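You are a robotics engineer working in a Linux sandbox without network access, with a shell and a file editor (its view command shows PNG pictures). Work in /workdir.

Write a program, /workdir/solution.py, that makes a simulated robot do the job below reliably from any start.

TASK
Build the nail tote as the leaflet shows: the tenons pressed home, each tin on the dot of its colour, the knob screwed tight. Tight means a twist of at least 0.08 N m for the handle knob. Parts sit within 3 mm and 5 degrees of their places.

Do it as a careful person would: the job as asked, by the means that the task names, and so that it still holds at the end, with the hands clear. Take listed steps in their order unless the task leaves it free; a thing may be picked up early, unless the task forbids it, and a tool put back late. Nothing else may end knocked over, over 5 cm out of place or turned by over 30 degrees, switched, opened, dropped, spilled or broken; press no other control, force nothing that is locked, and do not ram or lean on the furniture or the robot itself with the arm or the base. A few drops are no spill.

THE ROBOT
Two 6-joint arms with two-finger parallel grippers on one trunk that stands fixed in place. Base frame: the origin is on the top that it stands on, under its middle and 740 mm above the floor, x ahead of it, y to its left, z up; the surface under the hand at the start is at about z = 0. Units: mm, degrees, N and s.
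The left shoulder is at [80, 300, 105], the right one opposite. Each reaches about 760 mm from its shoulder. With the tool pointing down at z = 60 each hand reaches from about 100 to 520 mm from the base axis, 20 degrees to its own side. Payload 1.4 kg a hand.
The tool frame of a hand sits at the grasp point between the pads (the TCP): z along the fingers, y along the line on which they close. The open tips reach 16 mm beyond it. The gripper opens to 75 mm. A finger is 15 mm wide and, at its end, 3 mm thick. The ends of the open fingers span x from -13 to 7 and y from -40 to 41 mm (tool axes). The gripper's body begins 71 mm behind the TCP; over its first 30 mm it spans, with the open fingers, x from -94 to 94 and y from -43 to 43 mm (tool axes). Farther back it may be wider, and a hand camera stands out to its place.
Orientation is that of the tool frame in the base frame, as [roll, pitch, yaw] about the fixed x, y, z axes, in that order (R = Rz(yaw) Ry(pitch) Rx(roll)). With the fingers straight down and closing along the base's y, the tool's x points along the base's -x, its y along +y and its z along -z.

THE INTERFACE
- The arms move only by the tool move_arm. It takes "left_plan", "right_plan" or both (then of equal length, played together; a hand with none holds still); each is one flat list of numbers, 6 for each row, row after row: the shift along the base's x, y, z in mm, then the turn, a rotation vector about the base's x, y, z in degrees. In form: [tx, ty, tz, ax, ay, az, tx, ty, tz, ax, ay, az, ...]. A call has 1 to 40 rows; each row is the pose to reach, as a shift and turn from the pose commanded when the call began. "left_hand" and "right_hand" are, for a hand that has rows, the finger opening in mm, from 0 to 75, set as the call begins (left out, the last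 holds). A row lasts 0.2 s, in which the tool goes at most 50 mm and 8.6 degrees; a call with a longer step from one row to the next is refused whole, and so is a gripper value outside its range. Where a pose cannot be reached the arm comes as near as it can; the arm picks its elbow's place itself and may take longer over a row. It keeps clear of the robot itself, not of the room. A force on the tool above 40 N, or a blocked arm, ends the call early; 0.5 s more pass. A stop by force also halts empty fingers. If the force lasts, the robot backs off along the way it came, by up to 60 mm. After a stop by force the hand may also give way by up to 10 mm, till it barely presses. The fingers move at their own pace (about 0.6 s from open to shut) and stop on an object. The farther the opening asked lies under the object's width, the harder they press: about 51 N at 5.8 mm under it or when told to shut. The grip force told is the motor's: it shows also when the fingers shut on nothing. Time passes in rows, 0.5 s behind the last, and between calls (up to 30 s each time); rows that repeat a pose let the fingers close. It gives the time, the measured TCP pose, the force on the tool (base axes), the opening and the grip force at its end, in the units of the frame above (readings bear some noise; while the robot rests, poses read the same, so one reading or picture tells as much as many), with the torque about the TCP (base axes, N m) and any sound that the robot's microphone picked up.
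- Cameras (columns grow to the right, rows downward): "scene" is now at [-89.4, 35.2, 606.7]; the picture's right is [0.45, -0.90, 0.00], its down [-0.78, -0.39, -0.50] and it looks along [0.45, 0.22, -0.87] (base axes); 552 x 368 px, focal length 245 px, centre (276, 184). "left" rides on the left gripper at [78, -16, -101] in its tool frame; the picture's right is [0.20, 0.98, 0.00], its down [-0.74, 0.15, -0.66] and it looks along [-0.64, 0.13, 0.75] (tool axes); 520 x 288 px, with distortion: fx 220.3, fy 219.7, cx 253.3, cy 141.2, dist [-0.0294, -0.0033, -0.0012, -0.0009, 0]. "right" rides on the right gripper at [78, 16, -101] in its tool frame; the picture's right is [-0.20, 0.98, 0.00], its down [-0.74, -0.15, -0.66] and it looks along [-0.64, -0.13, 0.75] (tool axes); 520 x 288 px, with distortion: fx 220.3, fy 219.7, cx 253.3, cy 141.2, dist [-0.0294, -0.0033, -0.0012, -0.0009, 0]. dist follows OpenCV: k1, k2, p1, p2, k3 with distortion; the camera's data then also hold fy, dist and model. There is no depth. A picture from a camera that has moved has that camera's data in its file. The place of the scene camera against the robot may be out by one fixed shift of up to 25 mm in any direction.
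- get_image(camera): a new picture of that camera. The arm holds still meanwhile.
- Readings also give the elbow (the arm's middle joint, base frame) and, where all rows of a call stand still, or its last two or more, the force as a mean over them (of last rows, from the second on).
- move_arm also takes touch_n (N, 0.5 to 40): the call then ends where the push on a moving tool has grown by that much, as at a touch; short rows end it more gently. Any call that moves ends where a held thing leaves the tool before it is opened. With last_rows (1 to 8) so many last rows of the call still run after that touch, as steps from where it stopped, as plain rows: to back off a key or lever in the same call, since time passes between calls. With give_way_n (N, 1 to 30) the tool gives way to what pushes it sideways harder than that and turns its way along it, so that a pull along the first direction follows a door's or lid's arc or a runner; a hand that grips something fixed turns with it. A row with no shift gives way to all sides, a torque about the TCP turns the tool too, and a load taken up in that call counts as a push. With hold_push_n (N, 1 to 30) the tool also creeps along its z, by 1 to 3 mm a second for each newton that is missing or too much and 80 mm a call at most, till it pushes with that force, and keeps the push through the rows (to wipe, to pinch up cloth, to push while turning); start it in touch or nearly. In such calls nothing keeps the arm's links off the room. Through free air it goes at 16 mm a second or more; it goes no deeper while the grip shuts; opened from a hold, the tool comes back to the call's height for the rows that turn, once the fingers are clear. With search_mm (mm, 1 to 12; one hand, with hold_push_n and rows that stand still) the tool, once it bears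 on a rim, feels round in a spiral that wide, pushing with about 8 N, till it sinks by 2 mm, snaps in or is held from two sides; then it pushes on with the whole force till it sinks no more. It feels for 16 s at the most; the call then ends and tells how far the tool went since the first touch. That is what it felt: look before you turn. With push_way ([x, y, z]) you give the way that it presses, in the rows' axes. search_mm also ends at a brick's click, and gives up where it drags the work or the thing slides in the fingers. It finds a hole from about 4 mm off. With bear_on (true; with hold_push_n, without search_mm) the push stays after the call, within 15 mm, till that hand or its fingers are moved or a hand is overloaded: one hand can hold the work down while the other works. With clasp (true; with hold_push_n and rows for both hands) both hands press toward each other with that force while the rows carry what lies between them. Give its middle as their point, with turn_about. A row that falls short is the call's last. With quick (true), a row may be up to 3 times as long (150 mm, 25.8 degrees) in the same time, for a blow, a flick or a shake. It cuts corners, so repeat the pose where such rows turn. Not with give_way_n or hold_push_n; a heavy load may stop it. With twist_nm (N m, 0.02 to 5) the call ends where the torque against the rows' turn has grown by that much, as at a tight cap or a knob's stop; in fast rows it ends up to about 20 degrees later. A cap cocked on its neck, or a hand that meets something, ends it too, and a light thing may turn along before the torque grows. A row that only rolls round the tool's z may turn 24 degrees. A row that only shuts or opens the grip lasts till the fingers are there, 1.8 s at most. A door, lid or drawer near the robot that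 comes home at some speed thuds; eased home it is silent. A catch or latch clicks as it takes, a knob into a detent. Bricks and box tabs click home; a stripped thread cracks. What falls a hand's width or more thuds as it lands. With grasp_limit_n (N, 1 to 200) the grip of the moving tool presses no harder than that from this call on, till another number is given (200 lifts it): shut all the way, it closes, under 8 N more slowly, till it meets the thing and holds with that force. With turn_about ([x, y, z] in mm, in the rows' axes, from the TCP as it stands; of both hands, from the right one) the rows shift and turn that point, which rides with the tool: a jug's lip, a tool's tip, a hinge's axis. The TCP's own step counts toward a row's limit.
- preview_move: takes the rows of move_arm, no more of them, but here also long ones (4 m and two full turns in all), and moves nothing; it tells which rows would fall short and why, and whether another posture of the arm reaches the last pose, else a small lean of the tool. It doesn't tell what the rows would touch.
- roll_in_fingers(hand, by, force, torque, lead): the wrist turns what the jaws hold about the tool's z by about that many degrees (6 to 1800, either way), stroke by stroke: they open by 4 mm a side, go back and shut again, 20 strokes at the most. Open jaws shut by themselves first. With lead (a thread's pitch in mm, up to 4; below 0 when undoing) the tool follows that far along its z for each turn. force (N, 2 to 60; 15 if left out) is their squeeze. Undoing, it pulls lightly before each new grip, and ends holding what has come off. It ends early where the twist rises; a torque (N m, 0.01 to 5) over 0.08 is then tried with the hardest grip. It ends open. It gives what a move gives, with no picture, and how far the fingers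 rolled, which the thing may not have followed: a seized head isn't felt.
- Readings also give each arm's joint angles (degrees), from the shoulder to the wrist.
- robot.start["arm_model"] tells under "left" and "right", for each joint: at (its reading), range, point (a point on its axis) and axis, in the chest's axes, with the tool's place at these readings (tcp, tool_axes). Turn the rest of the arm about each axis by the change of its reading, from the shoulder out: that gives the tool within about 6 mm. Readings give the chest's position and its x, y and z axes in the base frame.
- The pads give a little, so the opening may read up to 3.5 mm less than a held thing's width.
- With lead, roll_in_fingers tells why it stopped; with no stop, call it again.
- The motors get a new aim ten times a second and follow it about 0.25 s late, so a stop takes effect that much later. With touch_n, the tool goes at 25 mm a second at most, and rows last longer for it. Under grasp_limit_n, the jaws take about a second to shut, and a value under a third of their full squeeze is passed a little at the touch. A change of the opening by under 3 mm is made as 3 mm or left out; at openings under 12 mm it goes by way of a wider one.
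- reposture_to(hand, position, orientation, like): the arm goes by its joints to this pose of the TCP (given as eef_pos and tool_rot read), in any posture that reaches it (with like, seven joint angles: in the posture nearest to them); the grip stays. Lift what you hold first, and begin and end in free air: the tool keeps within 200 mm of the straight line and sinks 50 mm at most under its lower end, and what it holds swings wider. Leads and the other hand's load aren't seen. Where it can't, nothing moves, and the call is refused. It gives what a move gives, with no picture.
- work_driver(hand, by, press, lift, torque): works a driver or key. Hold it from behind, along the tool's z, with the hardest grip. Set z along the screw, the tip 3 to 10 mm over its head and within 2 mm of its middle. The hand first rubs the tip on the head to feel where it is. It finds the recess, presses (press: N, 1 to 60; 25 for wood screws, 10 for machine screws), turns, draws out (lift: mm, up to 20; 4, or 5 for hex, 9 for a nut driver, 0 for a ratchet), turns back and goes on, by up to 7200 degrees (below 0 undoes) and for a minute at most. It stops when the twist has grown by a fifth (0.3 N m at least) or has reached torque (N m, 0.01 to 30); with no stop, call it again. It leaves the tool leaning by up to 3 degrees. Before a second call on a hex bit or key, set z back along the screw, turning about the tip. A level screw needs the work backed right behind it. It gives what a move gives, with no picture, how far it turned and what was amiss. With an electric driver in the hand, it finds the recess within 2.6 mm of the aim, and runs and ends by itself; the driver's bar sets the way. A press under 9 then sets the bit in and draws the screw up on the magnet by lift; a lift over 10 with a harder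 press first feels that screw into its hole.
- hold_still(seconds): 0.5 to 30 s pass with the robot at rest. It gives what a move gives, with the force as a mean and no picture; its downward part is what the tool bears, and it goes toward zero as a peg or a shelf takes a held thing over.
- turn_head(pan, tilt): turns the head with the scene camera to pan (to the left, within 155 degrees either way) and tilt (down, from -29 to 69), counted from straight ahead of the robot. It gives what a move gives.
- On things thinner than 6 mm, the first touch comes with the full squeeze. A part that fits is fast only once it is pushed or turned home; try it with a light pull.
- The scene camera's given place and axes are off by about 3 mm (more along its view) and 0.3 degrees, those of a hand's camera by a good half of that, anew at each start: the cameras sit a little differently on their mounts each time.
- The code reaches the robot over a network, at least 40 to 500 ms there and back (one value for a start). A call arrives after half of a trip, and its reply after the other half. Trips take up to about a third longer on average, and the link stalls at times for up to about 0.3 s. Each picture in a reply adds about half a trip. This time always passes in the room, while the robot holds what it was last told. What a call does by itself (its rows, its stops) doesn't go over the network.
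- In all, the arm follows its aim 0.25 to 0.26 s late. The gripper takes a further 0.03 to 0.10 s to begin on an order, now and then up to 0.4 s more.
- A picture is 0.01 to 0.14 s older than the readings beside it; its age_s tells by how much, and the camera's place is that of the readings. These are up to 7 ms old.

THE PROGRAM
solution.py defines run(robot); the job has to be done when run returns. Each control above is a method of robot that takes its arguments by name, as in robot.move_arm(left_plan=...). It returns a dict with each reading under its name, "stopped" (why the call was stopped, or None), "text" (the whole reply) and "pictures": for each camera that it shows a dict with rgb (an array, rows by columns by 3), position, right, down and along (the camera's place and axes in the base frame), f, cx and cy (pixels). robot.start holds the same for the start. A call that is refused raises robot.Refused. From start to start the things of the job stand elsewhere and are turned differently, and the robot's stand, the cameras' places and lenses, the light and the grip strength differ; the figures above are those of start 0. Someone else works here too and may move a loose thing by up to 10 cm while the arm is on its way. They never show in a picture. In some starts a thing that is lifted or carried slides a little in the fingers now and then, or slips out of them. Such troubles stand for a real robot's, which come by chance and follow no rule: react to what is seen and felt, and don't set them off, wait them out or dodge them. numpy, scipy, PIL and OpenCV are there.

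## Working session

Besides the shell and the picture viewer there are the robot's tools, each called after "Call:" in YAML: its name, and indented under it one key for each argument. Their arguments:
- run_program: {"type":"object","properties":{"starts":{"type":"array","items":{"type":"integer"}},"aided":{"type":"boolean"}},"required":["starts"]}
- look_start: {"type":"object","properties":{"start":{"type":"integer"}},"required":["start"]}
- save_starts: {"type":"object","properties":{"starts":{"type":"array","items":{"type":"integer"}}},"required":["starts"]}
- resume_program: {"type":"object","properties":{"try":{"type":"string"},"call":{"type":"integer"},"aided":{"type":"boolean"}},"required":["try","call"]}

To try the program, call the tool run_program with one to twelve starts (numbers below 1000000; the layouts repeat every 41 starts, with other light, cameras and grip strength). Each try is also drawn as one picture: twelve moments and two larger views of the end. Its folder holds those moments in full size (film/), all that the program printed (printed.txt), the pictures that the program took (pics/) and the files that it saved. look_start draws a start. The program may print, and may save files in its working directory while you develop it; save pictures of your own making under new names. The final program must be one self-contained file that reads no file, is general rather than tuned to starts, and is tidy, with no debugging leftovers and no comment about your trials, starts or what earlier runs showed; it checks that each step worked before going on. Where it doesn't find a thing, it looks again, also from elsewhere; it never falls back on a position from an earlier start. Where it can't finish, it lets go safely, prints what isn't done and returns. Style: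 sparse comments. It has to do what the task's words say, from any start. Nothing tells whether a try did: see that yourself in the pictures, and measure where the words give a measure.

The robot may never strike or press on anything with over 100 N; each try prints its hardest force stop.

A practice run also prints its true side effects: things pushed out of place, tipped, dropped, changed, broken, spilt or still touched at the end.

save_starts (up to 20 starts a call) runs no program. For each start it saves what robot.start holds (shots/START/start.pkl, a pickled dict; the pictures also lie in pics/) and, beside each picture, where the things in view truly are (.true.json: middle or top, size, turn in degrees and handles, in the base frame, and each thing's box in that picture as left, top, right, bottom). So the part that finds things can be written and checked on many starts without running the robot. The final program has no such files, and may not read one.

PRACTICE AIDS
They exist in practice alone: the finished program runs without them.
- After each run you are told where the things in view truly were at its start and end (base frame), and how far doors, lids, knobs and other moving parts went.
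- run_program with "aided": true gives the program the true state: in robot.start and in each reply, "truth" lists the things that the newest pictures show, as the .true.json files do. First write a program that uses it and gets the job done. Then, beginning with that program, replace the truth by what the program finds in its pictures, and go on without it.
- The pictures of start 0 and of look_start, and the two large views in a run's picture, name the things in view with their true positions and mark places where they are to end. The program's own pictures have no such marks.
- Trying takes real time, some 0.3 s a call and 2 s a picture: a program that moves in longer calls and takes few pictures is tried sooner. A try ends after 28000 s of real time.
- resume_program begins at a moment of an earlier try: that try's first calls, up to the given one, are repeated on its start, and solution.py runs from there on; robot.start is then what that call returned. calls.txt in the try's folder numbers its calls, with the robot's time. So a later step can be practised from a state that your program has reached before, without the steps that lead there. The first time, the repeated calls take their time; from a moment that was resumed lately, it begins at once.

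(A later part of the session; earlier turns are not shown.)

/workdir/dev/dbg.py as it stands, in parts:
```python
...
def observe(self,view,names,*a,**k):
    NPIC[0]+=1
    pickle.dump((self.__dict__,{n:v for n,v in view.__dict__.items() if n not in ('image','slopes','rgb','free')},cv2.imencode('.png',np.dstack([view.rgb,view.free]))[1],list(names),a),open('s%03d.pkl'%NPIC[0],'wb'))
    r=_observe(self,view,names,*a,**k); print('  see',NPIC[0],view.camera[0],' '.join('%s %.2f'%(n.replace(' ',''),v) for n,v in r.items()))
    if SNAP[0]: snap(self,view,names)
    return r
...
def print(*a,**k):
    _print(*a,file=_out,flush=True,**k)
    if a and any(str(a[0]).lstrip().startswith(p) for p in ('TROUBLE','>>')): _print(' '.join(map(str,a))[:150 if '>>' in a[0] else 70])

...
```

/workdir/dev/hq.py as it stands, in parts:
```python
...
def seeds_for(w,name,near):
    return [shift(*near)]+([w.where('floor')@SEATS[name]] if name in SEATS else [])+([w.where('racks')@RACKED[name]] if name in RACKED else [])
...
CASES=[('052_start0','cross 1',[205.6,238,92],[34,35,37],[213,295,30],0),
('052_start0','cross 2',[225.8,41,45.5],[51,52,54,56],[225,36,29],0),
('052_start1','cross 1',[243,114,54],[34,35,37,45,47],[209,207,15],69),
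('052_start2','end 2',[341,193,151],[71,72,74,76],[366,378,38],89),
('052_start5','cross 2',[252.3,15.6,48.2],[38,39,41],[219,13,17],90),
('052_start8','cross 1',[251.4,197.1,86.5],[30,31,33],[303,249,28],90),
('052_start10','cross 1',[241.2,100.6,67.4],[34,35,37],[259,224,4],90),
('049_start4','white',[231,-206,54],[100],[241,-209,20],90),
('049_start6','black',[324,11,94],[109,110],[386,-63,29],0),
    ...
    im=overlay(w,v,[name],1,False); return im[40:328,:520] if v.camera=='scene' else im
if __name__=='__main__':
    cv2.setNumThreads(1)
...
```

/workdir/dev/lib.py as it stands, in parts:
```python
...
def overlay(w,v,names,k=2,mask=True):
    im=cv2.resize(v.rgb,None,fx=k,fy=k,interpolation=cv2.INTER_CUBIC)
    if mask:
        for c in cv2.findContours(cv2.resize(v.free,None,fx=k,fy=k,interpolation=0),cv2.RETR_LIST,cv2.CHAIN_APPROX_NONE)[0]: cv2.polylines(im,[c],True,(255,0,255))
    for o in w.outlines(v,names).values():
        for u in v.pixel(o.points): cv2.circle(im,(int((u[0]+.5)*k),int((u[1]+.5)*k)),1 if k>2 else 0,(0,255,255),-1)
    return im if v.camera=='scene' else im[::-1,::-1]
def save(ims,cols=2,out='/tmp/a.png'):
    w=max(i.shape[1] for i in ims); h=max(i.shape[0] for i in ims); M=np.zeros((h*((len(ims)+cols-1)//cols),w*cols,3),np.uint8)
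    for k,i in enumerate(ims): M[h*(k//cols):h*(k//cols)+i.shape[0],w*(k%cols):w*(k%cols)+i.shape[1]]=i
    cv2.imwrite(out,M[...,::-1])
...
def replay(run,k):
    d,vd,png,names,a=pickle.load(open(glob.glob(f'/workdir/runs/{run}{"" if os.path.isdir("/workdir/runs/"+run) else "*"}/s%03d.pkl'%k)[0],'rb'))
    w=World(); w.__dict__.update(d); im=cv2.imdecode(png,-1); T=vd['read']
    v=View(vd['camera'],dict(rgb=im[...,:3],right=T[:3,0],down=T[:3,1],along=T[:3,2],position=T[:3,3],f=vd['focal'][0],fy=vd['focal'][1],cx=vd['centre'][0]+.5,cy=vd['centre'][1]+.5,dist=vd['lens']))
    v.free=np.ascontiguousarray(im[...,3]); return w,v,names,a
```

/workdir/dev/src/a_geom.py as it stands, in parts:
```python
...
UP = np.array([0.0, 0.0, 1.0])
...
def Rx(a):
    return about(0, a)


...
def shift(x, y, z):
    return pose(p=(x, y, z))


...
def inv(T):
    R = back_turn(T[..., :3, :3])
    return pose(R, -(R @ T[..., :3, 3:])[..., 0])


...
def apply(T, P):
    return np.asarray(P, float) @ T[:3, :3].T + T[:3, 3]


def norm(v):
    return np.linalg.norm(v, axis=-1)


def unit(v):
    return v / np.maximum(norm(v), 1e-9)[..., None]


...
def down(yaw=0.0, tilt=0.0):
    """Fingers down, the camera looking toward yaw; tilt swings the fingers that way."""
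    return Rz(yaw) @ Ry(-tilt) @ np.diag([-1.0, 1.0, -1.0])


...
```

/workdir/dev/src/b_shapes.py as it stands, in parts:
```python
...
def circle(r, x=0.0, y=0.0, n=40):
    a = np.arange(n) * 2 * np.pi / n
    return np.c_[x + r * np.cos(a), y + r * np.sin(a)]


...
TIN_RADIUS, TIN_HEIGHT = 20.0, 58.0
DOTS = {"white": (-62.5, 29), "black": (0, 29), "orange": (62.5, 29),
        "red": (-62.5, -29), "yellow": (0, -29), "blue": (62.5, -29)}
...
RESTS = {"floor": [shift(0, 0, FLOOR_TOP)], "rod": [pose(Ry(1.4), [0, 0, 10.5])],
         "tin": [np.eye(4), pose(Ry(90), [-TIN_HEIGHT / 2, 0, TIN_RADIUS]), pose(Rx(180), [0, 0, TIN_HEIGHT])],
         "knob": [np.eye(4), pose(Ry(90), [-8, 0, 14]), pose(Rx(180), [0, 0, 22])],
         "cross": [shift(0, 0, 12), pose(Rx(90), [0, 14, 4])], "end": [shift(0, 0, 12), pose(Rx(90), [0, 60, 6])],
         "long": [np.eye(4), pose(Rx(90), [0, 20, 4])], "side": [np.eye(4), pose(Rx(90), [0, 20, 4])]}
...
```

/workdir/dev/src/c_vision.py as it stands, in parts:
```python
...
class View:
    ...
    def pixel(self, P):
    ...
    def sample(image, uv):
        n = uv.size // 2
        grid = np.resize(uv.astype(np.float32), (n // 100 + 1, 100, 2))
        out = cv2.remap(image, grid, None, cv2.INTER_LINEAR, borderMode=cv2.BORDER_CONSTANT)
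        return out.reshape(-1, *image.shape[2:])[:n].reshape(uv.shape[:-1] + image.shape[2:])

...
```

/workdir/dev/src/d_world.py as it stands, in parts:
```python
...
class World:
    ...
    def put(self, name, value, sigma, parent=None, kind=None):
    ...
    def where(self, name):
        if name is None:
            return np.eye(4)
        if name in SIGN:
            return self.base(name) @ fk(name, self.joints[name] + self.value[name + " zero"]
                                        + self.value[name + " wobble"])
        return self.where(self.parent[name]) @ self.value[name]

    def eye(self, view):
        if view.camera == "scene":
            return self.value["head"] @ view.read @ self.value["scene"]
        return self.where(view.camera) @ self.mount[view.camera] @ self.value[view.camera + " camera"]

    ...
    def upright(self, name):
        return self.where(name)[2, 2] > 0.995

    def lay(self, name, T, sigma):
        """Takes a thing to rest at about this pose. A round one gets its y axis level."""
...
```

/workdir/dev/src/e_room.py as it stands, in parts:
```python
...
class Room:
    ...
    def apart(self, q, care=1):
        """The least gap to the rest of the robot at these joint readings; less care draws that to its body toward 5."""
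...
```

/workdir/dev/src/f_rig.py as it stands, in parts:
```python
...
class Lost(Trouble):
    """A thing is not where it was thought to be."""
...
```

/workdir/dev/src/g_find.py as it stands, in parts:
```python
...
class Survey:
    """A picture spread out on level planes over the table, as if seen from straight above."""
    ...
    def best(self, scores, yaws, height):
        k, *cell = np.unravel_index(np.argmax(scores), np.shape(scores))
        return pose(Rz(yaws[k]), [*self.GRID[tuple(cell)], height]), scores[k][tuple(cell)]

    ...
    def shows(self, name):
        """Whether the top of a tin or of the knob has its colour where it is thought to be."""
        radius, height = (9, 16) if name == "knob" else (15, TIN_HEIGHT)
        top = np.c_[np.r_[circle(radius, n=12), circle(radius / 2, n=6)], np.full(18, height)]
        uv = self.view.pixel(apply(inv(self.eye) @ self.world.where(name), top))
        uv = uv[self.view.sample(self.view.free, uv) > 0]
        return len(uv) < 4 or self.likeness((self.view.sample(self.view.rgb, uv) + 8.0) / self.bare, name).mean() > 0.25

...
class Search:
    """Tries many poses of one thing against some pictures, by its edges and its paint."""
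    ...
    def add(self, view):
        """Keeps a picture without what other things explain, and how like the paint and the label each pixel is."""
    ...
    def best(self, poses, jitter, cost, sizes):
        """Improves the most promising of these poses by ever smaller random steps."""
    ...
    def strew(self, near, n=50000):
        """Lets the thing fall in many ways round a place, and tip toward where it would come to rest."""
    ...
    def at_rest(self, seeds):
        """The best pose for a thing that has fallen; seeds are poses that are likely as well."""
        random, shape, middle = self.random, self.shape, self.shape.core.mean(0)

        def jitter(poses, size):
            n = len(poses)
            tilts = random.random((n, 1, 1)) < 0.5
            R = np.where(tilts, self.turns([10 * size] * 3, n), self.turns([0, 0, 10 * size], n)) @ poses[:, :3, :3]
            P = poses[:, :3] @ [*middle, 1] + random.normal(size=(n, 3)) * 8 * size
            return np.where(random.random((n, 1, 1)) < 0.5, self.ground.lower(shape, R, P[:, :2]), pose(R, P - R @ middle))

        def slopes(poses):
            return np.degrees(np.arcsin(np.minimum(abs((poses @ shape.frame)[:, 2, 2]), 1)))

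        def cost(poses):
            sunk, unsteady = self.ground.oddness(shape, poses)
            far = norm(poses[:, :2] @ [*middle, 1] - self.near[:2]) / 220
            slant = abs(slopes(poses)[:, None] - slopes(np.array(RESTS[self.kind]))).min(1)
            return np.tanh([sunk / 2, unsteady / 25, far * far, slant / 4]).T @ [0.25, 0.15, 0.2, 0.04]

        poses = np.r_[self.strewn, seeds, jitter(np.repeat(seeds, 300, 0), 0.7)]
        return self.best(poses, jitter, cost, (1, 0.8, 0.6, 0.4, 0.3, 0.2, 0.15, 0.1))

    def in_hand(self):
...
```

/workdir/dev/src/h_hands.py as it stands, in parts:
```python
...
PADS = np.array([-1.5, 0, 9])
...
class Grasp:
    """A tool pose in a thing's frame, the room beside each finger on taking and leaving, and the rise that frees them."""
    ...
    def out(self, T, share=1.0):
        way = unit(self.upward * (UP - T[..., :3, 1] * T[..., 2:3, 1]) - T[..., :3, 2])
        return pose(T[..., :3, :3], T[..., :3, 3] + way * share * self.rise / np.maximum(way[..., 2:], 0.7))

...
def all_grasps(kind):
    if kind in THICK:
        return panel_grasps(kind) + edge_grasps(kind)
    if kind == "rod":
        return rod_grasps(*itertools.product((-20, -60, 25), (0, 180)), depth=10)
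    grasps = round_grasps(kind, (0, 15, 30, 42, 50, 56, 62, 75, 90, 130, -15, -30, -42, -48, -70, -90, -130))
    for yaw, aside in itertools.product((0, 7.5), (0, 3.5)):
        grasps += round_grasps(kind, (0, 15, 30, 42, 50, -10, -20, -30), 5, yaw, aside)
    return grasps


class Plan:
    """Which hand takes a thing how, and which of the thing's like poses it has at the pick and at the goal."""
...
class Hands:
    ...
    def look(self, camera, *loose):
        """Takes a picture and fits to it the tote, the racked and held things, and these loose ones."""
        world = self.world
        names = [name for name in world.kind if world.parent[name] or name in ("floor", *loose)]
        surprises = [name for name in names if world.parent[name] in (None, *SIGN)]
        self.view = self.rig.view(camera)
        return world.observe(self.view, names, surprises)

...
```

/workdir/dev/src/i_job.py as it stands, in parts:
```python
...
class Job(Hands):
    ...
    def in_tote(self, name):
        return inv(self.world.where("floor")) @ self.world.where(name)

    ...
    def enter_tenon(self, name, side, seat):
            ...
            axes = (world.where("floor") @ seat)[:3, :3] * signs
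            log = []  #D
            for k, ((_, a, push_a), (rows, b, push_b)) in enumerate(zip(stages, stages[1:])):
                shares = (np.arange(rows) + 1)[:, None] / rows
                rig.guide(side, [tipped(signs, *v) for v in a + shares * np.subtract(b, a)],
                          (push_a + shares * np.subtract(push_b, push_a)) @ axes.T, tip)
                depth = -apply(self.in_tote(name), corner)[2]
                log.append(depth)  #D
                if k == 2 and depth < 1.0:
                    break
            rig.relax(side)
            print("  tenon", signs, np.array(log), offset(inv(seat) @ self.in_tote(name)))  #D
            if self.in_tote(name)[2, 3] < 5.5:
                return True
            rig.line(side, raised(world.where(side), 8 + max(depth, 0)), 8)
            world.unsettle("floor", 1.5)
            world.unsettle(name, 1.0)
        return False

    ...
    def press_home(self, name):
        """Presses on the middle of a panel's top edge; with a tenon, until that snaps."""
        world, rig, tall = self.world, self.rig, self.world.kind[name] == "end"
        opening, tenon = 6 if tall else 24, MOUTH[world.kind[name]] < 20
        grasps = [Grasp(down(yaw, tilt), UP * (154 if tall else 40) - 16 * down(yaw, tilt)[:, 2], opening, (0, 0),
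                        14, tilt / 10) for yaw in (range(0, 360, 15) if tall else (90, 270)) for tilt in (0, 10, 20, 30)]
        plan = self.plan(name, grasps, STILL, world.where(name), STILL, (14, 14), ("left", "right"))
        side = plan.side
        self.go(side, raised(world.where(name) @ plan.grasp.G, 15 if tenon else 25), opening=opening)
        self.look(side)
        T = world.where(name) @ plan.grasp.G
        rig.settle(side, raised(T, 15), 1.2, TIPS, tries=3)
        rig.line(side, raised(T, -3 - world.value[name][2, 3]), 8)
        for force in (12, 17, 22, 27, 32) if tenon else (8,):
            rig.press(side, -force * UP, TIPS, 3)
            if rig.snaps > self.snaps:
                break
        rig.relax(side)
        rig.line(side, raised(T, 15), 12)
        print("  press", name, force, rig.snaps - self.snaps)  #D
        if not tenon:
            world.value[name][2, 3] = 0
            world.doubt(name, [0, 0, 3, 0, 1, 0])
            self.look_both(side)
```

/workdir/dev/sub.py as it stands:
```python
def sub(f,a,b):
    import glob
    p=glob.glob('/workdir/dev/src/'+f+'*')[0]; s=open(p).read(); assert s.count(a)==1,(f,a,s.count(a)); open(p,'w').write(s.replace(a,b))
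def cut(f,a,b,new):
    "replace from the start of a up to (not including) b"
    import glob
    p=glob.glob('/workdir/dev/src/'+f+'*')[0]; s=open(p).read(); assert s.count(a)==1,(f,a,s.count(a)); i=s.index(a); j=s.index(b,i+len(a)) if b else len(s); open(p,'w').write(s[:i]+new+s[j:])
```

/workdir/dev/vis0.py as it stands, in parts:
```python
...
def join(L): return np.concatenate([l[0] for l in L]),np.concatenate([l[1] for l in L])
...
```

```bash
cd /workdir/runs; ls -d 053*; grep -n -A14 "CK end 1" 053_start14*/log.txt | cut -c1-200 | head -50; grep -v "  see" 053_start14*/log.txt | sed -n 18,60p | cut -c1-200
```

```text
053_start0
053_start1
053_start10
053_start13
053_start14
053_start15
053_start17
053_start2
053_start5
053_start7
053_start8
053_start9
75:== CK end 1 call 135 pic 48 t 216.6
76-  see 49 l long 0.20 side1 0.37 side2 0.38 end1 0.53 end2 0.51 rod 0.19
77-  see 50 l long 0.71 side1 0.71 side2 0.76 end1 0.60 end2 0.50 rod 0.21
78-  pick end 1 left [ 10.8  -1.8 -33.6] [-1.4  3.5  1.3] [-0.1  0.6  1.4] 18.7
79-  grip left 0 11.6 59.0
80-  see 51 l floor 0.80 long 0.85 side1 0.81 side2 0.62 cross1 0.60 cross2 0.51 end1 0.72 rod 0.45
81-  see 52 r floor 0.57 side1 0.14 side2 0.22 cross1 0.75 cross2 0.69 end1 0.47 end2 0.58
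82-  see 53 l floor 0.69 long 0.75 side1 0.78 side2 0.62 cross1 0.65 cross2 0.52 end1 0.71 rod 0.53
83-  see 54 r floor 0.49 side1 0.09 side2 0.25 cross1 0.12 cross2 0.74 end1 0.48 end2 0.21
84-  tenon (-1, -1, 1) [ 0.1  2.1  1.   3.1  9.3 11.9] [ -6.7 -19.   -1.1  -2.9   0.8  -0.5]
85-  grip left 25.0 25.4 0.0
86-  see 55 l floor 0.75 long 0.84 side1 0.78 side2 0.73 cross1 0.63 cross2 0.47 end1 0.04 rod 0.43
87-  see 56 r 
88-  lift 0.16177092797634962
89-  see 57 l floor 0.97 long 0.71 side1 0.89 side2 0.71 cross2 0.22 end1 0.03
  lift 0.8182432458865624
  press cross 1 17 1
== CK cross 2 call 94 pic 39 t 153.2
  pick cross 2 left [ -1.1   0.1 -22.6] [0.3 1.4 1.5] [ 0.7 -0.9  0.6] 13.3
  grip left 0 7.3 59.3
  tenon (1, 1, 1) [ 4.2  4.7  7.3  3.3 11.2 11.1] [0.9 2.4 1.2 0.3 0.1 0.6]
  grip left 21.0 21.1 0.1
  lift -0.49375530290450886
  press cross 2 17 1
== CK end 1 call 135 pic 48 t 216.6
  pick end 1 left [ 10.8  -1.8 -33.6] [-1.4  3.5  1.3] [-0.1  0.6  1.4] 18.7
  grip left 0 11.6 59.0
  tenon (-1, -1, 1) [ 0.1  2.1  1.   3.1  9.3 11.9] [ -6.7 -19.   -1.1  -2.9   0.8  -0.5]
  grip left 25.0 25.4 0.0
  lift 0.16177092797634962
  press end 1 32 0
  TROUBLE the tenon of the end 1 does not snap home 57 [('fit_panel', 2130)]
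  !! t=307 stopped in row 4 (left hand): the force on the tool passed its limit at 40 N (the readings are from after the stop); the commanded pose is now the measured one ['stops so far: 1, the hardes
  TROUBLE stopped in row 4 (left hand): the force on the tool passed its limit a 59 [('fit_panel', 2128), ('press_home', 2247), ('press', 1150), ('send', 2764)]
  press end 1 32 0
  TROUBLE the tenon of the end 1 does not snap home 61 [('fit_panel', 2130)]
  press end 1 32 0
  TROUBLE the tenon of the end 1 does not snap home 63 [('fit_panel', 2130)]
  !! t=386 stopped in row 4 (left hand): the force on the tool passed its limit at 40 N (the readings are from after the stop); the commanded pose is now the measured one ['stops so far: 2, the hardes
  TROUBLE stopped in row 4 (left hand): the force on the tool passed its limit a 65 [('fit_panel', 2128), ('press_home', 2247), ('press', 1150), ('send', 2764)]
  press end 1 32 0
  TROUBLE the tenon of the end 1 does not snap home 67 [('fit_panel', 2130)]
  !! t=436 stopped in row 4 (left hand): the force on the tool passed its limit at 40 N (the readings are from after the stop); the commanded pose is now the measured one ['stops so far: 3, the hardes
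  TROUBLE stopped in row 4 (left hand): the force on the tool passed its limit a 69 [('fit_panel', 2128), ('press_home', 2247), ('press', 1150), ('send', 2764)]
>> verdict lon 181.2 sid 164.5 sid 202.6 red 165.6 yel 301.9 blu 233.0 whi 262.4 bla 147.8 ora 175.6 rod 381.4 cro 0.3 cro 0.7 end 127.3 end 293.7 kno 213.7
Traceback (most recent call last):
  File "solution.py", line 2669, in run
    try: f(robot)
         ~^^^^^^^
  File "solution.py", line 2775, in run
    ck(job,tag); job.attempt(step,7); DROP.clear()
                 ~~~~~~~~~~~^^^^^^^^
  File "solution.py", line 2572, in attempt
    return step()
  File "solution.py", line 2128, in fit_panel
    self.press_home(name)
    ~~~~~~~~~~~~~~~^^^^^^
  File "solution.py", line 2247, in press_home
```

```bash
cd /workdir/dev; cat src/f_rig.py; cat lib.py
```

```text
# ---------------------------------------------------------------- moving the arms

class Trouble(Exception):
    """A step did not work."""


class Blocked(Trouble):
    """An arm finds no free way."""


class Lost(Trouble):
    """A thing is not where it was thought to be."""

    def __init__(self, name):
        super().__init__(f"the {name} is not where it was")
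        self.name = name


class Dropped(Lost):
    """A thing has left the fingers."""


class Arm:
    """One arm's readings and its command. The joints stick: each trails its command by a band that grows with load."""

    STIFFNESS = np.array([80, 80, 80, 10, 10, 10]) * 1000 * np.radians(1) ** 2

    def __init__(self, side):
        self.side, self.command, self.friction = side, None, np.ones(6)

    def read(self, reply, weight):
        roll, pitch, yaw = reply[self.side + "_tool_rot"]
        self.pose = pose(Rz(yaw) @ Ry(pitch) @ Rx(roll), reply[self.side + "_eef_pos"])
        self.q = ik(self.side, self.pose)
        self.opening = float(reply[self.side + "_gripper_width"])
        self.force, self.torque = (np.array(reply[f"{self.side}_ft_{k}"], float) for k in ("force", "torque"))
        self.bias = weight * jacobian(self.side, self.q)[2] / self.STIFFNESS
        if self.command is None:
            self.command = self.pose

    @property
    def aim(self):
        return ik(self.side, self.command)

    @property
    def lag(self):
        return self.aim - self.q - self.bias

    def band(self, q):
        return self.friction * ([0.45, 0.32, 0.42, 0.83, 0.85, 0.95] + abs(burden(self.side, q)) * [0, 0.13, 0.13, 0.4, 0.5, 0])

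    def lead(self, path):
        """Joint commands that draw the joints along this path in spite of their friction."""
        at, aim, out = self.q.copy(), self.aim, []
        for q in path:
            moves = abs(q - at) > 0.1
            aim = np.where(moves, q + self.bias + self.band(q) * np.sign(q - at), aim)
            at = np.where(moves, q, at)
            out.append(aim)
        return out

    def learn(self, way):
        """Adapts to the lag of the joints that have just been moving the given way."""
        miss = np.clip(self.lag * way / self.band(self.q) - 1, -0.6, 0.6) * abs(way)
        self.friction = np.clip(self.friction + 0.07 * miss, 0.6, 1.6)


class Rig:
    """The robot as the job uses it: poses are true ones, as far as the filter knows them."""

    def __init__(self, robot):
        self.robot, self.world = robot, World()
        self.arms, self.yielding, self.snaps = {side: Arm(side) for side in SIGN}, False, 0
        self.take(robot.start)

    def take(self, reply):
        self.reply = self.listen(reply)
        for side, arm in self.arms.items():
            arm.read(reply, WEIGHT.get(self.world.kind.get(self.world.load(side)), 0.2))
            self.world.arm_moved(side, arm.q, arm.lag, arm.opening)
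        return reply

    def listen(self, reply):
        self.snaps += "snap" in reply["text"]
        return reply

    def view(self, camera, picture=None, masked=True):
        view = View(camera, picture or self.listen(self.robot.get_image(camera=camera))["pictures"][camera])
        if camera in SIGN and camera not in self.world.mount:
            self.world.mount[camera] = inv(self.arms[camera].pose) @ view.read
        if masked:
            back = inv(self.world.eye(view))
            for side in SIGN:
                for hull in gripper_hulls(self.arms[side].opening):
                    view.mask(apply(back @ self.world.where(side), hull))
                if side != camera:
                    for ball in Room.arm_balls(self.world, side):
                        if ball[3] > 10:
                            view.mask(apply(back, ball[:3]) + np.c_[circle(ball[3], n=10), np.zeros(10)])
        return view

    def send(self, side, aims, opening=None, **options):
        """Plays joint commands as rows, 40 to a call. Returns the last reply."""
        arm, poses = self.arms[side], []
        last = arm.command
        for q in aims:
            T = fk(side, np.clip(q, LIMITS[:, 0] + 0.7, LIMITS[:, 1] - 0.7))
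            step = offset(inv(last) @ T)
            n = int(max(norm(step[:3]) / 46, norm(step[3:]) / 8)) + 1
            poses += [blend(last, T, (k + 1) / n) for k in range(n)]
            last = T
        while poses:
            n = next((k for k, T in enumerate(poses[:40]) if norm(vrot(T[:3, :3] @ arm.command[:3, :3].T)) > 150), 40)
            chunk, poses = self.vet(side, poses[:n]), poses[n:]
            hand = {} if opening is None else {side + "_hand": float(opening)}
            reply = self.take(self.robot.move_arm(**self.rows(side, chunk), **hand, **options))
            arm.command, stop, short = chunk[-1], reply["stopped"], "out of reach" in reply["text"]
            if stop or short:
                self.anchor()
            load = self.world.load(side)
            if load and arm.opening < 2.5:
                raise Dropped(load)
            if short:
                self.world.shunned[side].append(arm.q)
                raise Blocked(f"the {side} arm fell short")
            if stop and "torque grew" not in stop:
                raise Trouble(stop)
        return reply

    def rows(self, side, poses):
        start = self.arms[side].command
        rows = [np.r_[T[:3, 3] - start[:3, 3], vrot(T[:3, :3] @ start[:3, :3].T)] for T in poses]
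        return {side + "_plan": np.ravel(rows).tolist()}

    def vet(self, side, poses):
        """Checks rows that come near the robot itself. An idle other arm makes way for them."""
        gaps = Room(self.world, side).apart(ik(side, np.array(poses)))
        if gaps.min() > 25:
            return poses
        if gaps.min() < min(gaps[0], 6 - Room.BERTH) and self.make_way(side):
            return self.vet(side, poses)
        text = self.robot.preview_move(**self.rows(side, poses))["text"]
        short = re.search(r"fall short: row ([\d, ]+)", text)
        if not short:
            return poses
        print("  !! preview", text[:200])  #D
        rows = [int(row) for row in re.findall(r"\d+", short[1])]
        if rows[-1] == len(rows) < len(poses):
            step = offset(inv(self.arms[side].command) @ poses[len(rows)])
            if norm(step[:3]) < 49 and norm(step[3:]) < 8.5:
                return poses[len(rows):]
        if "other arm" in text and self.make_way(side):
            return self.vet(side, poses)
        self.shun(side, ik(side, poses[rows[0] - 1]))
        raise Blocked(f"the {side} arm would meet the robot")

    def shun(self, side, q):
        """Keeps later plans off a refused posture, and off the place where it came nearest to the robot's body."""
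        world, body = self.world, self.world.body[side]
        world.shunned[side].append(q)
        points, radii = Room.balls(side, np.eye(4), hand_balls(side, world.opening[side]), q)
        probes = points[:, None] + np.eye(4, 3, -1)
        gaps = np.minimum((norm(probes[:, :, None] - body[:, :3]) - body[:, 3]).min(-1), mount_gaps(probes))
        i = (gaps[:, 0] - radii).argmin()
        if gaps[i, 0] - radii[i] < 18:
            world.body[side] = np.r_[body, [[*(points[i] + unit(gaps[i, 0] - gaps[i, 1:]) * (radii[i] + 12)), 16]]]

    def make_way(self, side):
        other = OTHER[side]
        if self.yielding or self.busy(other) or self.parked(other):
            return False
        print("  make way", other)  #D
        self.yielding = True
        try:
            self.go(other, PARKED[other])
        finally:
            self.yielding = False
        return True

    def busy(self, side):
        return self.reply[side + "_grip_force"] > 10 and self.arms[side].opening > 2.5

    def parked(self, side):
        return norm(self.miss(side, PARKED[side])) < 30

    def anchor(self):
        """Sets the commands of both arms afresh where they stand."""
        for side, arm in self.arms.items():
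            arm.command = arm.pose
            with contextlib.suppress(self.robot.Refused):
                self.take(self.robot.reposture_to(hand=side, position=list(self.reply[side + "_eef_pos"]),
                                                  orientation=list(self.reply[side + "_tool_rot"]),
                                                  like=list(self.reply[side + "_joint angles"])))

    def reading_for(self, side, T):
        arm, world = self.arms[side], self.world
        back = inv(world.base(side))
        q = arm.q + ik(side, back @ T) - ik(side, back @ world.where(side))
        return q - sag(side, q) + sag(side, arm.q)

    def follow(self, side, path, opening=None, **options):
        arm = self.arms[side]
        before = ([arm.q] + list(path))[max(0, len(path) - 3)]
        reply = self.send(side, arm.lead(path), opening, **options)
        arm.learn(np.sign(path[-1] - before) * (abs(path[-1] - before) > 0.5))
        return reply

    @staticmethod
    def easing(rows):
        """Shares of the way, row by row, for a move that starts and ends gently."""
        n = int(np.ceil(rows)) + (2 if rows > 1 else 0)
        speed = np.minimum(np.minimum(np.arange(n) + 1, n - np.arange(n) - 0.5) / 2.2, 1)
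        return np.cumsum(speed) / speed.sum()

    def line(self, side, T, pace=25.0, opening=None, **options):
        """Takes the tool to pose T; the hand, or what it holds, goes straight."""
        load = self.world.load(side)
        held = self.world.value[load] if load else np.eye(4)
        start = self.world.where(side)
        step = offset(inv(start) @ T)
        shares = self.easing(max(norm(step[:3]) / pace, norm(step[3:]) / (pace / 5), 0.1))
        path = [self.reading_for(side, blend(start @ held, T @ held, t) @ inv(held)) for t in shares]
        return self.follow(side, path, opening, **options)

    def go(self, side, T, opening=None, without=(), pace=36.0):
        """Takes the tool to pose T, round whatever is in the way."""
        width = max(opening or 0, self.arms[side].opening)
        room, alone = Room(self.world, side, width, without), Room(self.world, side, width, (OTHER[side], *without))
        start, goal = room.joints(self.world.where(side)), room.joints(T)
        if room.slack(goal) < 0 or room.gaps(goal[None])[0] < min(alone.gaps(goal[None])[0], 12):
            raise Blocked(f"the {side} arm cannot stand there")
        path, spare = room.route(start, goal)
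        if spare < -5:
            raise Blocked(f"the {side} arm finds no way")
        tools = fk(side, path)
        steps = np.array([offset(inv(a) @ b) for a, b in zip(tools, tools[1:])])
        rows = np.r_[0, np.cumsum(np.maximum(norm(steps[:, :3]), 5.5 * norm(steps[:, 3:])) / pace + 1e-4)]
        timed = np.array([np.interp(self.easing(rows[-1]) * rows[-1], rows, q) for q in path.T]).T
        self.follow(side, [self.reading_for(side, room.base @ fk(side, q)) for q in timed], opening)

    def lever(self, side, point):
        """The Jacobian for a point that rides with the tool."""
        arm = self.arms[side]
        J = jacobian(side, arm.q)
        J[:3] += np.radians(np.cross(J[3:].T, arm.pose[:3, :3] @ point)).T
        return J

    def press(self, side, force, point=(0, 0, 0), rows=4):
        """Builds up a force at a point of the tool, by letting each joint's command run ahead."""
        arm = self.arms[side]
        lag = self.lever(side, point)[:3].T @ force / Arm.STIFFNESS
        goal = arm.q + arm.bias + lag + arm.band(arm.q) * np.tanh(lag)
        return self.send(side, [arm.aim + (goal - arm.aim) * min(1, (k + 1) / rows) for k in range(rows + 1)])

    def guide(self, side, poses, forces, point):
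        """Takes the tool through poses, row by row, while a point of it pushes with the given forces."""
        J = self.lever(side, point)[:3]
        aims = self.arms[side].lead([self.reading_for(side, T) for T in poses])
        return self.send(side, [aim + J.T @ force / Arm.STIFFNESS for aim, force in zip(aims, forces)])

    def relax(self, side):
        arm = self.arms[side]
        self.send(side, [arm.aim + (arm.q + arm.bias - arm.aim) * t for t in (0.5, 1)])

    def miss(self, side, T, point=(0, 0, 0)):
        """How far a point of the tool, and the tool's turn, are from where they would be at pose T."""
        now = self.world.where(side)
        return np.r_[apply(T, point) - apply(now, point), vrot(T[:3, :3] @ now[:3, :3].T)]

    def settle(self, side, T, within=0.7, point=(0, 0, 0), weights=(1, 1, 0.4, 1, 1, 1), tries=5):
        """Closes the last millimetre, with as few joints as will do."""
        arm, weights = self.arms[side], np.array(weights, float)
        for _ in range(tries):
            miss = self.miss(side, T, point) * weights
            if norm(miss) < within:
                return True
            J = self.lever(side, point) * weights[:, None]
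            best = (np.inf, None)
            for free in itertools.product((False, True), repeat=6):
                free = np.array(free)
                step = np.zeros(6)
                step[free] = np.linalg.lstsq(J[:, free], miss, rcond=None)[0]
                cost = norm(J @ step - miss) ** 2 + (0.13 * norm(J.T[free])) @ (0.13 * norm(J.T[free]))
                best = min(best, (cost, step), key=lambda b: b[0])
            step, band = best[1], arm.band(arm.q)
            way = np.sign(step)
            lag = arm.lag * way
            ahead = np.where(lag > 0.3 * band, np.clip(lag, 0.7 * lag + 0.3 * band, 1.6 * band + 1.2), band)
            ahead += np.minimum(0.85 * abs(step), 3) + World.PLAY * (1 - np.tanh(3 * lag))
            self.send(side, [np.where(step == 0, arm.aim, arm.q + arm.bias + way * ahead)] * 2)
        return norm(self.miss(side, T, point) * weights) < within

    def grip(self, side, opening, **options):
        self.send(side, [self.arms[side].aim] * 4, opening, **options)
        return self.arms[side].opening


import glob,os,pickle,json,time
_d=os.path.dirname(os.path.abspath(__file__))
exec(compile(''.join(open(f).read() for f in sorted(glob.glob(_d+'/src/*.py'))),'all.py','exec'))
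np.set_printoptions(precision=2,suppress=True,linewidth=200)
def loadpic(f):
    d=json.load(open(f.replace('.png','.json'))); d['rgb']=cv2.imread(f)[...,::-1].copy(); return View(f.split('_')[-1][:-4],d)
def overlay(w,v,names,k=2,mask=True):
    im=cv2.resize(v.rgb,None,fx=k,fy=k,interpolation=cv2.INTER_CUBIC)
    if mask:
        for c in cv2.findContours(cv2.resize(v.free,None,fx=k,fy=k,interpolation=0),cv2.RETR_LIST,cv2.CHAIN_APPROX_NONE)[0]: cv2.polylines(im,[c],True,(255,0,255))
    for o in w.outlines(v,names).values():
        for u in v.pixel(o.points): cv2.circle(im,(int((u[0]+.5)*k),int((u[1]+.5)*k)),1 if k>2 else 0,(0,255,255),-1)
    return im if v.camera=='scene' else im[::-1,::-1]
def save(ims,cols=2,out='/tmp/a.png'):
    w=max(i.shape[1] for i in ims); h=max(i.shape[0] for i in ims); M=np.zeros((h*((len(ims)+cols-1)//cols),w*cols,3),np.uint8)
    for k,i in enumerate(ims): M[h*(k//cols):h*(k//cols)+i.shape[0],w*(k%cols):w*(k%cols)+i.shape[1]]=i
    cv2.imwrite(out,M[...,::-1])
def readpose(d,side):
    r,p,y=d[side+'_tool_rot']; return pose(Rz(y)@Ry(p)@Rx(r),d[side+'_eef_pos'])
def from_truth(w,truth,sig=.5):
    cnt={}
    for t in truth:
        n=t['name']; c=np.array(t['centre']); s=[sig,sig,.1,.1,.1,sig]
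        def num(k): cnt[k]=cnt.get(k,0)+1; return '%s %d'%(k,cnt[k])
        if n=='tote floor': w.put('floor',pose(Rz(t['yaw']),c+[0,0,7]),s,kind='floor')
        elif n=='long divider': w.put('long',pose(Rz(t['yaw']),c-[0,0,20]),s,kind='long')
        elif n=='tote side': w.put(num('side'),pose(Rz(t['yaw']),c-[0,0,20]),s,kind='side')
        elif n=='cross divider': w.put(num('cross'),pose(Rz(t['yaw']+90),c-[0,0,14]),s,kind='cross')
        elif n=='tote end': w.put(num('end'),pose(Rz(t['yaw']+90),c-[0,0,71]),s,kind='end')
        elif n=='handle rod': w.put('rod',pose(Rz(-90),c),[1,1,1,.1,.5,.5],kind='rod')
        elif n.endswith('tin'): w.put(n.split()[0],pose(p=c-[0,0,29]),s,kind='tin')
        elif n=='handle knob': w.put('knob',pose(p=c-[0,0,11]),s,kind='knob')

def replay(run,k):
    d,vd,png,names,a=pickle.load(open(glob.glob(f'/workdir/runs/{run}{"" if os.path.isdir("/workdir/runs/"+run) else "*"}/s%03d.pkl'%k)[0],'rb'))
    w=World(); w.__dict__.update(d); im=cv2.imdecode(png,-1); T=vd['read']
    v=View(vd['camera'],dict(rgb=im[...,:3],right=T[:3,0],down=T[:3,1],along=T[:3,2],position=T[:3,3],f=vd['focal'][0],fy=vd['focal'][1],cx=vd['centre'][0]+.5,cy=vd['centre'][1]+.5,dist=vd['lens']))
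    v.free=np.ascontiguousarray(im[...,3]); return w,v,names,a
```

```bash
cd /workdir/dev; cat > _e.py <<'E'
from sub import *
sub('i_job',"if k == 2 and depth < 1.0:","if k == 2 and depth < 1.5:")
sub('i_job',"            if self.in_tote(name)[2, 3] < 5.5:\n","            _, across, height = (inv(seat) @ self.in_tote(name))[:3, 3]\n            if height < 5.5 and abs(across) < 13:\n")
sub('i_job',"""opening=opening)
        self.look(side)
""","""opening=opening)
        if self.look(side).get(name, 1) < 0.12 and tenon and rig.snaps == self.snaps:
            raise Lost(name)
""")
E
python3 _e.py; cd ../runs; for s in 0 2 9; do echo == $s; grep -n "hunt white\|LOST white\|found white" 053_start$s/log.txt | cut -c1-170 | head -8; done
```

```text
== 0
169:>> LOST white right t 570.3 [ 297.8 -180.3   61.4   -0.9   -0.    30.4]
174:  hunt white right 105 0.68 0.63 11.2 [ 281.6 -188.    58.    95.7 -152.5   -0. ]
177:  hunt white left 107 0.65 0.47 0.2 [ 281.4 -188.    58.   127.5 -127.    -0. ]
178:>> found white [ 280.  -186.7   30.3] tilt 179 t 635 [ 0.   0.7 -1.3] 0
182:>> LOST white None t 650.9 [ 281.1 -187.7   58.1  179.7    0.1    0.3]
187:  hunt white right 112 0.66 0.6 10.6 [ 281.8 -188.1   58.    95.3 -152.7   -0. ]
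190:  hunt white left 114 0.64 0.47 0.2 [ 281.7 -188.    58.    95.1 -152.8   -0. ]
191:>> found white [ 279.7 -186.3   30.9] tilt 179 t 712 [ 0.3  0.3 -1.9] 0
== 2
189:>> LOST white None t 626.5 [ 237.7 -260.2    0.     0.    -0.    15.3]
194:  hunt white left 115 0.59 0.43 1.8 [ 176.9 -328.1   58.5    0.2  180.     0. ]
197:  hunt white left 117 0.61 0.44 0.4 [ 176.7 -328.4   58.4    4.7 -179.9   -0. ]
198:>> found white [ 177.  -330.    29.1] tilt 180 t 711 [ 3.  -9.  -0.1] 0
201:>> LOST white None t 711.2 [ 176.9 -329.8   58.1  130.4 -123.9    0.7]
206:  hunt white left 121 0.61 0.42 2.8 [ 177.1 -328.5   58.4   16.9  179.2    0. ]
209:  hunt white left 123 0.62 0.45 0.9 [ 177.2 -329.4   58.    27.6  177.9    0. ]
210:>> found white [ 177.2 -328.8   29.5] tilt 180 t 785 [  2.8 -10.2  -0.5] 0
== 9
172:>> LOST white right t 507.2 [383.1  22.2  93.1  -2.6   4.1  88. ]
177:  hunt white right 104 0.61 0.61 8.3 [ 414.   -57.2   56.9  105.3 -146.    -0. ]
180:  hunt white left 106 0.61 0.36 1.4 [ 413.2  -57.6   58.   109.4 -142.9   -0. ]
181:>> found white [414.  -58.3  28.4] tilt 179 t 566 [12.  14.3  0.6] 0
196:>> LOST white None t 618.0 [ 412.6  -56.5   56.6 -178.2   18.8    1.5]
201:  hunt white right 118 0.65 0.59 11.1 [ 413.3  -57.5   57.9  136.7 -117.1   -0. ]
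204:  hunt white left 120 0.65 0.35 0.7 [ 412.9  -57.5   58.6  104.7 -146.4   -0. ]
205:>> found white [413.7 -58.2  28.5] tilt 178 t 677 [12.3 14.2  0.5] 0
```

```bash
cd /workdir/dev; cat > q54.py <<'E'
from lib import *
import hq,sys
ims=[]
for run,k,name in [('053_start0',105,'white'),('053_start0',107,'white'),('053_start2',115,'white'),('053_start9',104,'white'),('053_start9',106,'white'),('049_start4',100,'white')]:
    w,v,names,_=replay(run,k)
    c=apply(w.where(name),[0,0,29]) if run!='049_start4' else np.array([241,-209,20.])
    u=v.pixel(apply(inv(w.eye(v)),c[None]))[0].astype(int)
    im=np.pad(v.rgb,((60,60),(60,60),(0,0)))[u[1]+15:u[1]+105,u[0]+15:u[0]+105]
    im=cv2.resize(im,None,fx=4,fy=4,interpolation=cv2.INTER_CUBIC); ims.append(im if v.camera=='scene' else im[::-1,::-1])
save(ims,3)
for i,c in enumerate(hq.CASES):
    if c[1] in DOTS or c[1]=='knob': print(i,c[0][1:],c[1],c[3][:3],c[5],end='; ')
E
python3 q54.py
```

```text
7 49_start4 white [100] 90; 8 49_start6 black [109, 110] 0; 10 42_start11 blue [139, 140, 141] 0; 11 42_start12 orange [124, 125, 126] 0; 12 46_start20 red [153, 154, 155] 0; 17 53_start0 white [103, 104, 106] 0; 18 53_start0 white [110, 111, 113] 0; 19 53_start0 white [117, 118, 120] 0; 20 53_start0 white [124, 125, 127] 0; 21 53_start0 white [131, 132, 134] 0; 22 53_start0 white [138, 139, 141] 0; 38 53_start13 white [88, 89, 91] 0; 39 53_start13 white [96, 97, 99] 90; 40 53_start13 white [102, 103, 105] 90; 41 53_start13 white [108, 109, 111] 90; 42 53_start13 white [114, 115, 117] 90; 43 53_start13 white [120, 121, 123] 90; 44 53_start15 orange [29, 30, 32] 0; 45 53_start15 orange [131, 132, 134] 0; 46 53_start15 red [146, 147, 149] 0; 47 53_start15 blue [168, 169, 171] 90; 48 53_start15 blue [182, 183, 185] 90; 49 53_start15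 blue [196, 197, 199] 90; 50 53_start15 blue [211, 212, 214] 90; 51 53_start15 blue [218, 219, 221] 90; 52 53_start15 blue [225, 226, 228] 90; 53 53_start17 yellow [137, 138, 140] 90; 54 53_start17 blue [164, 165, 167] 90; 55 53_start17 blue [178, 179, 181] 0; 56 53_start17 knob [237, 238, 240] 0; 57 53_start2 white [113, 114, 116] 0; 58 53_start2 white [119, 120, 122] 0; 59 53_start2 white [125, 126, 128] 0; 60 53_start2 white [131, 132, 134] 0; 61 53_start2 white [137, 138, 140] 0; 62 53_start2 white [143, 144, 146] 0; 63 53_start5 orange [103, 104, 106] 90; 64 53_start5 orange [110, 111, 113] 90; 65 53_start5 orange [117, 118, 120] 90; 66 53_start5 orange [124, 125, 127] 90; 67 53_start5 orange [131, 132, 134] 90; 68 53_start5 orange [138, 139, 141] 90; 77 53_start9 white [102, 103, 105] 0; 78 53_start9 white [116, 117, 119] 0; 79 53_start9 white [123, 124, 126] 0; 80 53_start9 white [130, 131, 133] 90; 81 53_start9 black [149, 150, 152] 0; 82 53_start9 orange [164, 165, 167] 90; 
```

View /tmp/a.png

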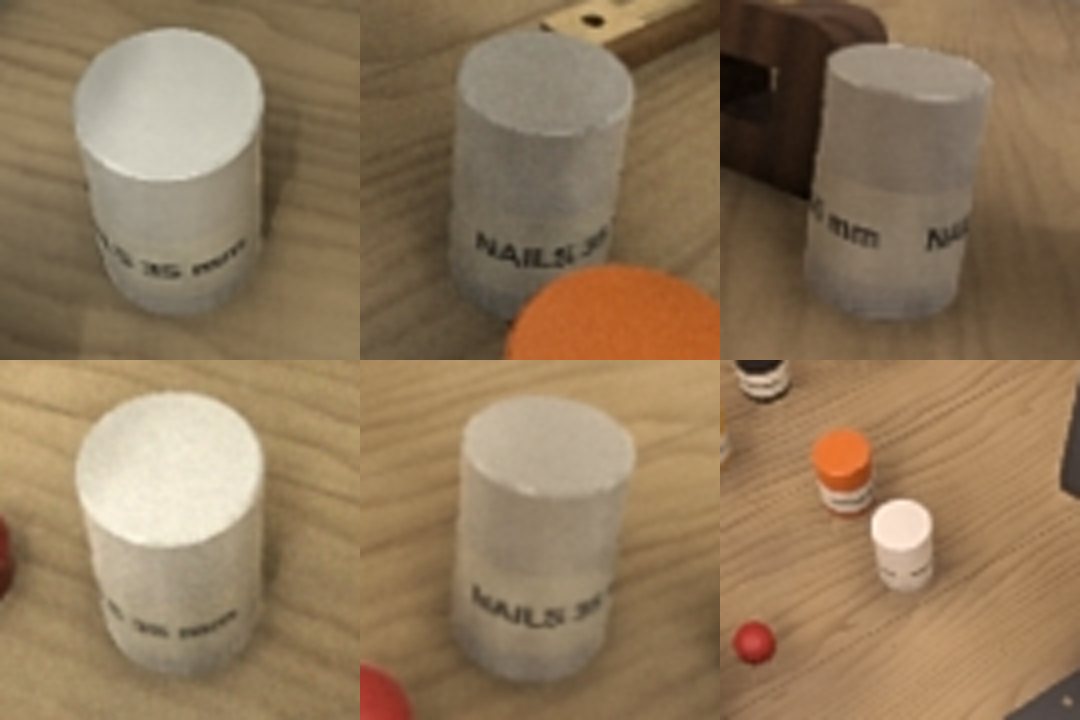

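```bash
cd /workdir/dev; cat > _e.py <<'E'
from sub import *
sub('g_find','''        """Whether the top of a tin or of the knob has its colour where it is thought to be."""
        radius, height = (9, 16) if name == "knob" else (15, TIN_HEIGHT)
        top = np.c_[np.r_[circle(radius, n=12), circle(radius / 2, n=6)], np.full(18, height)]
''','''        """Whether the top of a tin or of the knob has its colour where it is thought to be."""
        radius, height = (9, 16) if name == "knob" else (15, TIN_HEIGHT)
        top = np.c_[np.r_[circle(radius, n=12), circle(radius / 2, n=6)], np.full(18, height)]
        if not self.world.upright(name):
            top[:, 2] *= 0.75
''')
sub('g_find','''        return self.best(poses, jitter, cost, (1, 0.8, 0.6, 0.4, 0.3, 0.2, 0.15, 0.1))
''','''        T, score = self.best(poses, jitter, cost, (1, 0.8, 0.6, 0.4, 0.3, 0.2, 0.15, 0.1))
        if self.name == "white":
            T = max((T, T @ RESTS["tin"][2]), key=lambda T: self.lettering(T) + 0.02 * T[2, 2])
        return T, score

    def lettering(self, T):
        """How much dark print shows where a tin has its line of text; only that tells the white one's ends apart."""
        ring, found = np.array([[*at, z] for at in circle(TIN_RADIUS, n=60) for z in (20.5, 22, 23.5)]), [0.0]
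        for view, back, _ in self.views:
            grey = view.rgb.mean(2).astype(np.float32) + 8
            dark = cv2.morphologyEx(grey, cv2.MORPH_BLACKHAT, np.ones((5, 5))) / grey
            facing = (unit(inv(back @ T)[:3, 3] - ring) * ring)[:, :2].sum(1) > 0.55 * TIN_RADIUS
            found += list(view.sample(dark * view.free, view.pixel(apply(back @ T, ring[facing]))))
        return np.mean(found)
''')
sub('h_hands','''    return grasps


class Plan''','''    ends = [Rx(lying) @ down(yaw, 0) for lying, yaw in ((90, 0), (90, 180)) if kind == "tin"]
    return grasps + [Grasp(R, UP * TIN_HEIGHT / 2 - R @ (PADS + [0, 0, 4]), TIN_HEIGHT, (room, 4.5), 30, 4) for R in ends for room in (8, 4.5)]


class Plan''')
sub('h_hands','[Rx(lying) @ down(yaw, 0) for lying, yaw in ((90, 0), (90, 180)) if kind == "tin"]','[Rx(90) @ down(yaw, 0) for yaw in (0, 180) if kind == "tin"]')
E
python3 _e.py; grep -n "def down" -A6 src/a_geom.py; cat src/c_vision.py | sed -n 1,75p; cat > q55.py <<'E'
from lib import *
import hq,sys
from multiprocessing import Pool
def go(i):
    run,name,near,pics,mid,tilt=hq.CASES[i]; S=None; near=np.array(near,float); out=[]
    for k in pics[:3]:
        w,v,names,_=replay(run,k); w.put(name,shift(0,0,-500),np.zeros(6)); w.observe(v,[n for n in names if n!=name])
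        if S is None: S=Search(w,name); S.strew(near,20000)
        S.world=w; S.add(v)
        T,s=S.at_rest(np.array(hq.seeds_for(w,name,near)))
        w.lay(name,T,3); out.append('%s %.2f e%.0f t%.0f L %.3f/%.3f %d'%(v.camera[0],s,norm(apply(T,[0,0,29])-mid),np.degrees(np.arccos(T[2,2].clip(-1,1))),S.lettering(T),S.lettering(T@RESTS['tin'][2]),Survey(w,v).shows(name)))
    print(i,name,tilt,' | '.join(out),flush=True)
    return overlay(w,v,[name],1,False)[:288,:520]
if __name__=='__main__':
    cv2.setNumThreads(1)
    with Pool(2) as p: save(p.map(go,eval(sys.argv[1]),1),3)
E
time OMP_NUM_THREADS=1 python3 q55.py '[17,38,39,57,77,80,47,63,82,53]'
```

```text
106:def down(yaw=0.0, tilt=0.0):
107-    """Fingers down, the camera looking toward yaw; tilt swings the fingers that way."""
108-    return Rz(yaw) @ Ry(-tilt) @ np.diag([-1.0, 1.0, -1.0])
109-
110-
111-# ---------------------------------------------------------------- arm kinematics
112-
# ---------------------------------------------------------------- pictures

class View:
    """One picture, with its lens and the camera's pose as it was read."""

    def __init__(self, camera, picture):
        self.camera, self.rgb = camera, np.ascontiguousarray(picture["rgb"])
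        self.height, self.width = self.rgb.shape[:2]
        u, _, v = np.linalg.svd(np.array([picture[k] for k in ("right", "down", "along")], float).T)
        self.read = pose(u @ v, picture["position"])
        self.focal = np.array([picture["f"], picture.get("fy", picture["f"])], float)
        self.centre = np.array([picture["cx"], picture["cy"]]) - 0.5
        self.lens = np.array(picture.get("dist", np.zeros(5)), float)
        self.image = self.rgb.astype(np.float32)
        self.image *= np.clip(150 / max(np.percentile(self.image.max(2), 60), 1), 0.8, 2.5)
        self.free = np.zeros((self.height, self.width), np.uint8)
        self.free[3:-3, 3:-3] = 1
        self.slopes = {}

    def pixel(self, P):
        xy = P[..., :2] / np.maximum(P[..., 2:], 1.0)
        x, y = xy[..., 0], xy[..., 1]
        k1, k2, p1, p2 = self.lens[:4]
        r = np.minimum(x * x + y * y, 2.6)
        gain = 1 + r * (k1 + r * k2)
        bent = [x * gain + 2 * p1 * x * y + p2 * (r + 2 * x * x), y * gain + 2 * p2 * x * y + p1 * (r + 2 * y * y)]
        return np.stack(bent, -1) * self.focal + self.centre

    def ray(self, uv):
        uv = np.asarray(uv, float)
        P = np.concatenate([(uv - self.centre) / self.focal, np.ones(uv.shape[:-1] + (1,))], -1)
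        for _ in range(5):
            P[..., :2] += (uv - self.pixel(P)) / self.focal
        return P

    @staticmethod
    def sample(image, uv):
        n = uv.size // 2
        grid = np.resize(uv.astype(np.float32), (n // 100 + 1, 100, 2))
        out = cv2.remap(image, grid, None, cv2.INTER_LINEAR, borderMode=cv2.BORDER_CONSTANT)
        return out.reshape(-1, *image.shape[2:])[:n].reshape(uv.shape[:-1] + image.shape[2:])

    def mask(self, P):
        """Leaves out what lies behind the hull of these points, given in the camera's axes."""
        if P[:, 2].max() > 15:
            uv = self.pixel(np.maximum(P, [-np.inf, -np.inf, 15]))
            hull = cv2.convexHull(np.round(np.clip(uv, -3000, 3000)).astype(np.int32))
            cv2.fillConvexPoly(self.free, hull, 0)
            cv2.polylines(self.free, [hull], True, 0, 7)

    def edges(self, uv, normal, reach):
        """Places and strengths of the colour steps along each normal."""
        s = np.arange(-reach - 1, reach + 1.01, 0.5)
        line = uv[:, None] + normal[:, None] * s[:, None]
        across = normal[:, None, ::-1] * [-1, 1]
        profile = sum(self.sample(self.image, line + k * across) for k in (-1, 0, 1)) / 3
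        step = norm(profile[:, 2:] - profile[:, :-2])
        a, b, c = step[:, :-2], step[:, 1:-1], step[:, 2:]
        peak = (b > a) & (b >= c) & (b > 7)
        place = s[2:-2] + peak * 0.25 * (a - c) / np.minimum(a - 2 * b + c, -1e-6)
        return place, peak * np.minimum(b / 35, 1)

    def edginess(self, uv, normal, blur):
        """From 0 to 1: how plainly an edge with this normal runs near each pixel."""
        if blur not in self.slopes:
            smooth = cv2.GaussianBlur(self.image, (0, 0), 0.7)
            gx, gy = (cv2.Sobel(smooth, cv2.CV_32F, k, 1 - k) / 8 for k in (1, 0))
            xx, xy, yy = (gx * gx).sum(2), (gx * gy).sum(2), (gy * gy).sum(2)
            field = np.dstack([xx - yy, 2 * xy]) / (xx + yy + 150)[..., None] * self.free[..., None]
            self.slopes[blur] = cv2.GaussianBlur(field, (0, 0), blur)
        f = self.sample(self.slopes[blur], uv)
        nx, ny = normal[..., 0], normal[..., 1]
        return f[..., 0] * (nx * nx - ny * ny) + f[..., 1] * 2 * nx * ny


17 white 0 s 0.64 e14 t90 L 0.007/0.004 1 | r 0.69 e3 t0 L 0.000/0.030 1 | l 0.66 e2 t0 L 0.460/0.026 1
38 white 0 s 0.33 e864 t180 L 0.066/0.022 1 | r 0.20 e865 t0 L 0.010/0.028 1 | l 0.11 e865 t0 L 0.007/0.020 1
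39 white 90 s 0.41 e23 t0 L 0.032/0.035 1 | r 0.45 e5 t90 L 0.253/0.019 1 | l 0.52 e6 t90 L 0.289/0.021 1
57 white 0 s 0.54 e11 t0 L 0.000/0.000 1 | l 0.57 e11 t0 L 0.298/0.016 1 | l 0.60 e11 t0 L 0.324/0.018 1
80 white 90 s 0.83 e17 t90 L 0.154/0.001 1 | r 0.98 e18 t90 L 0.259/0.003 1 | l 0.96 e19 t89 L 0.279/0.005 1
77 white 0 s 0.55 e16 t38 L 0.016/0.005 1 | r 0.60 e18 t0 L 0.169/0.010 1 | l 0.59 e19 t0 L 0.263/0.014 1
47 blue 90 s 0.38 e7 t90 L 0.302/0.115 0 | l 0.54 e9 t90 L 0.352/0.146 0 | r 0.54 e9 t89 L 0.310/0.063 1
63 orange 90 s 0.68 e7 t90 L 0.250/0.004 1 | r 0.83 e8 t88 L 0.274/0.009 1 | l 0.83 e7 t90 L 0.258/0.008 0
82 orange 90 s 0.21 e15 t90 L 0.163/0.040 1 | r 0.46 e18 t90 L 0.251/0.025 0 | l 0.58 e18 t90 L 0.248/0.030 1
53 yellow 90 s 0.65 e6 t90 L 0.188/0.034 1 | r 0.78 e6 t91 L 0.255/0.025 1 | l 0.88 e6 t90 L 0.301/0.019 1
real	1m58.555s
user	3m44.588s
sys	0m6.414s
```

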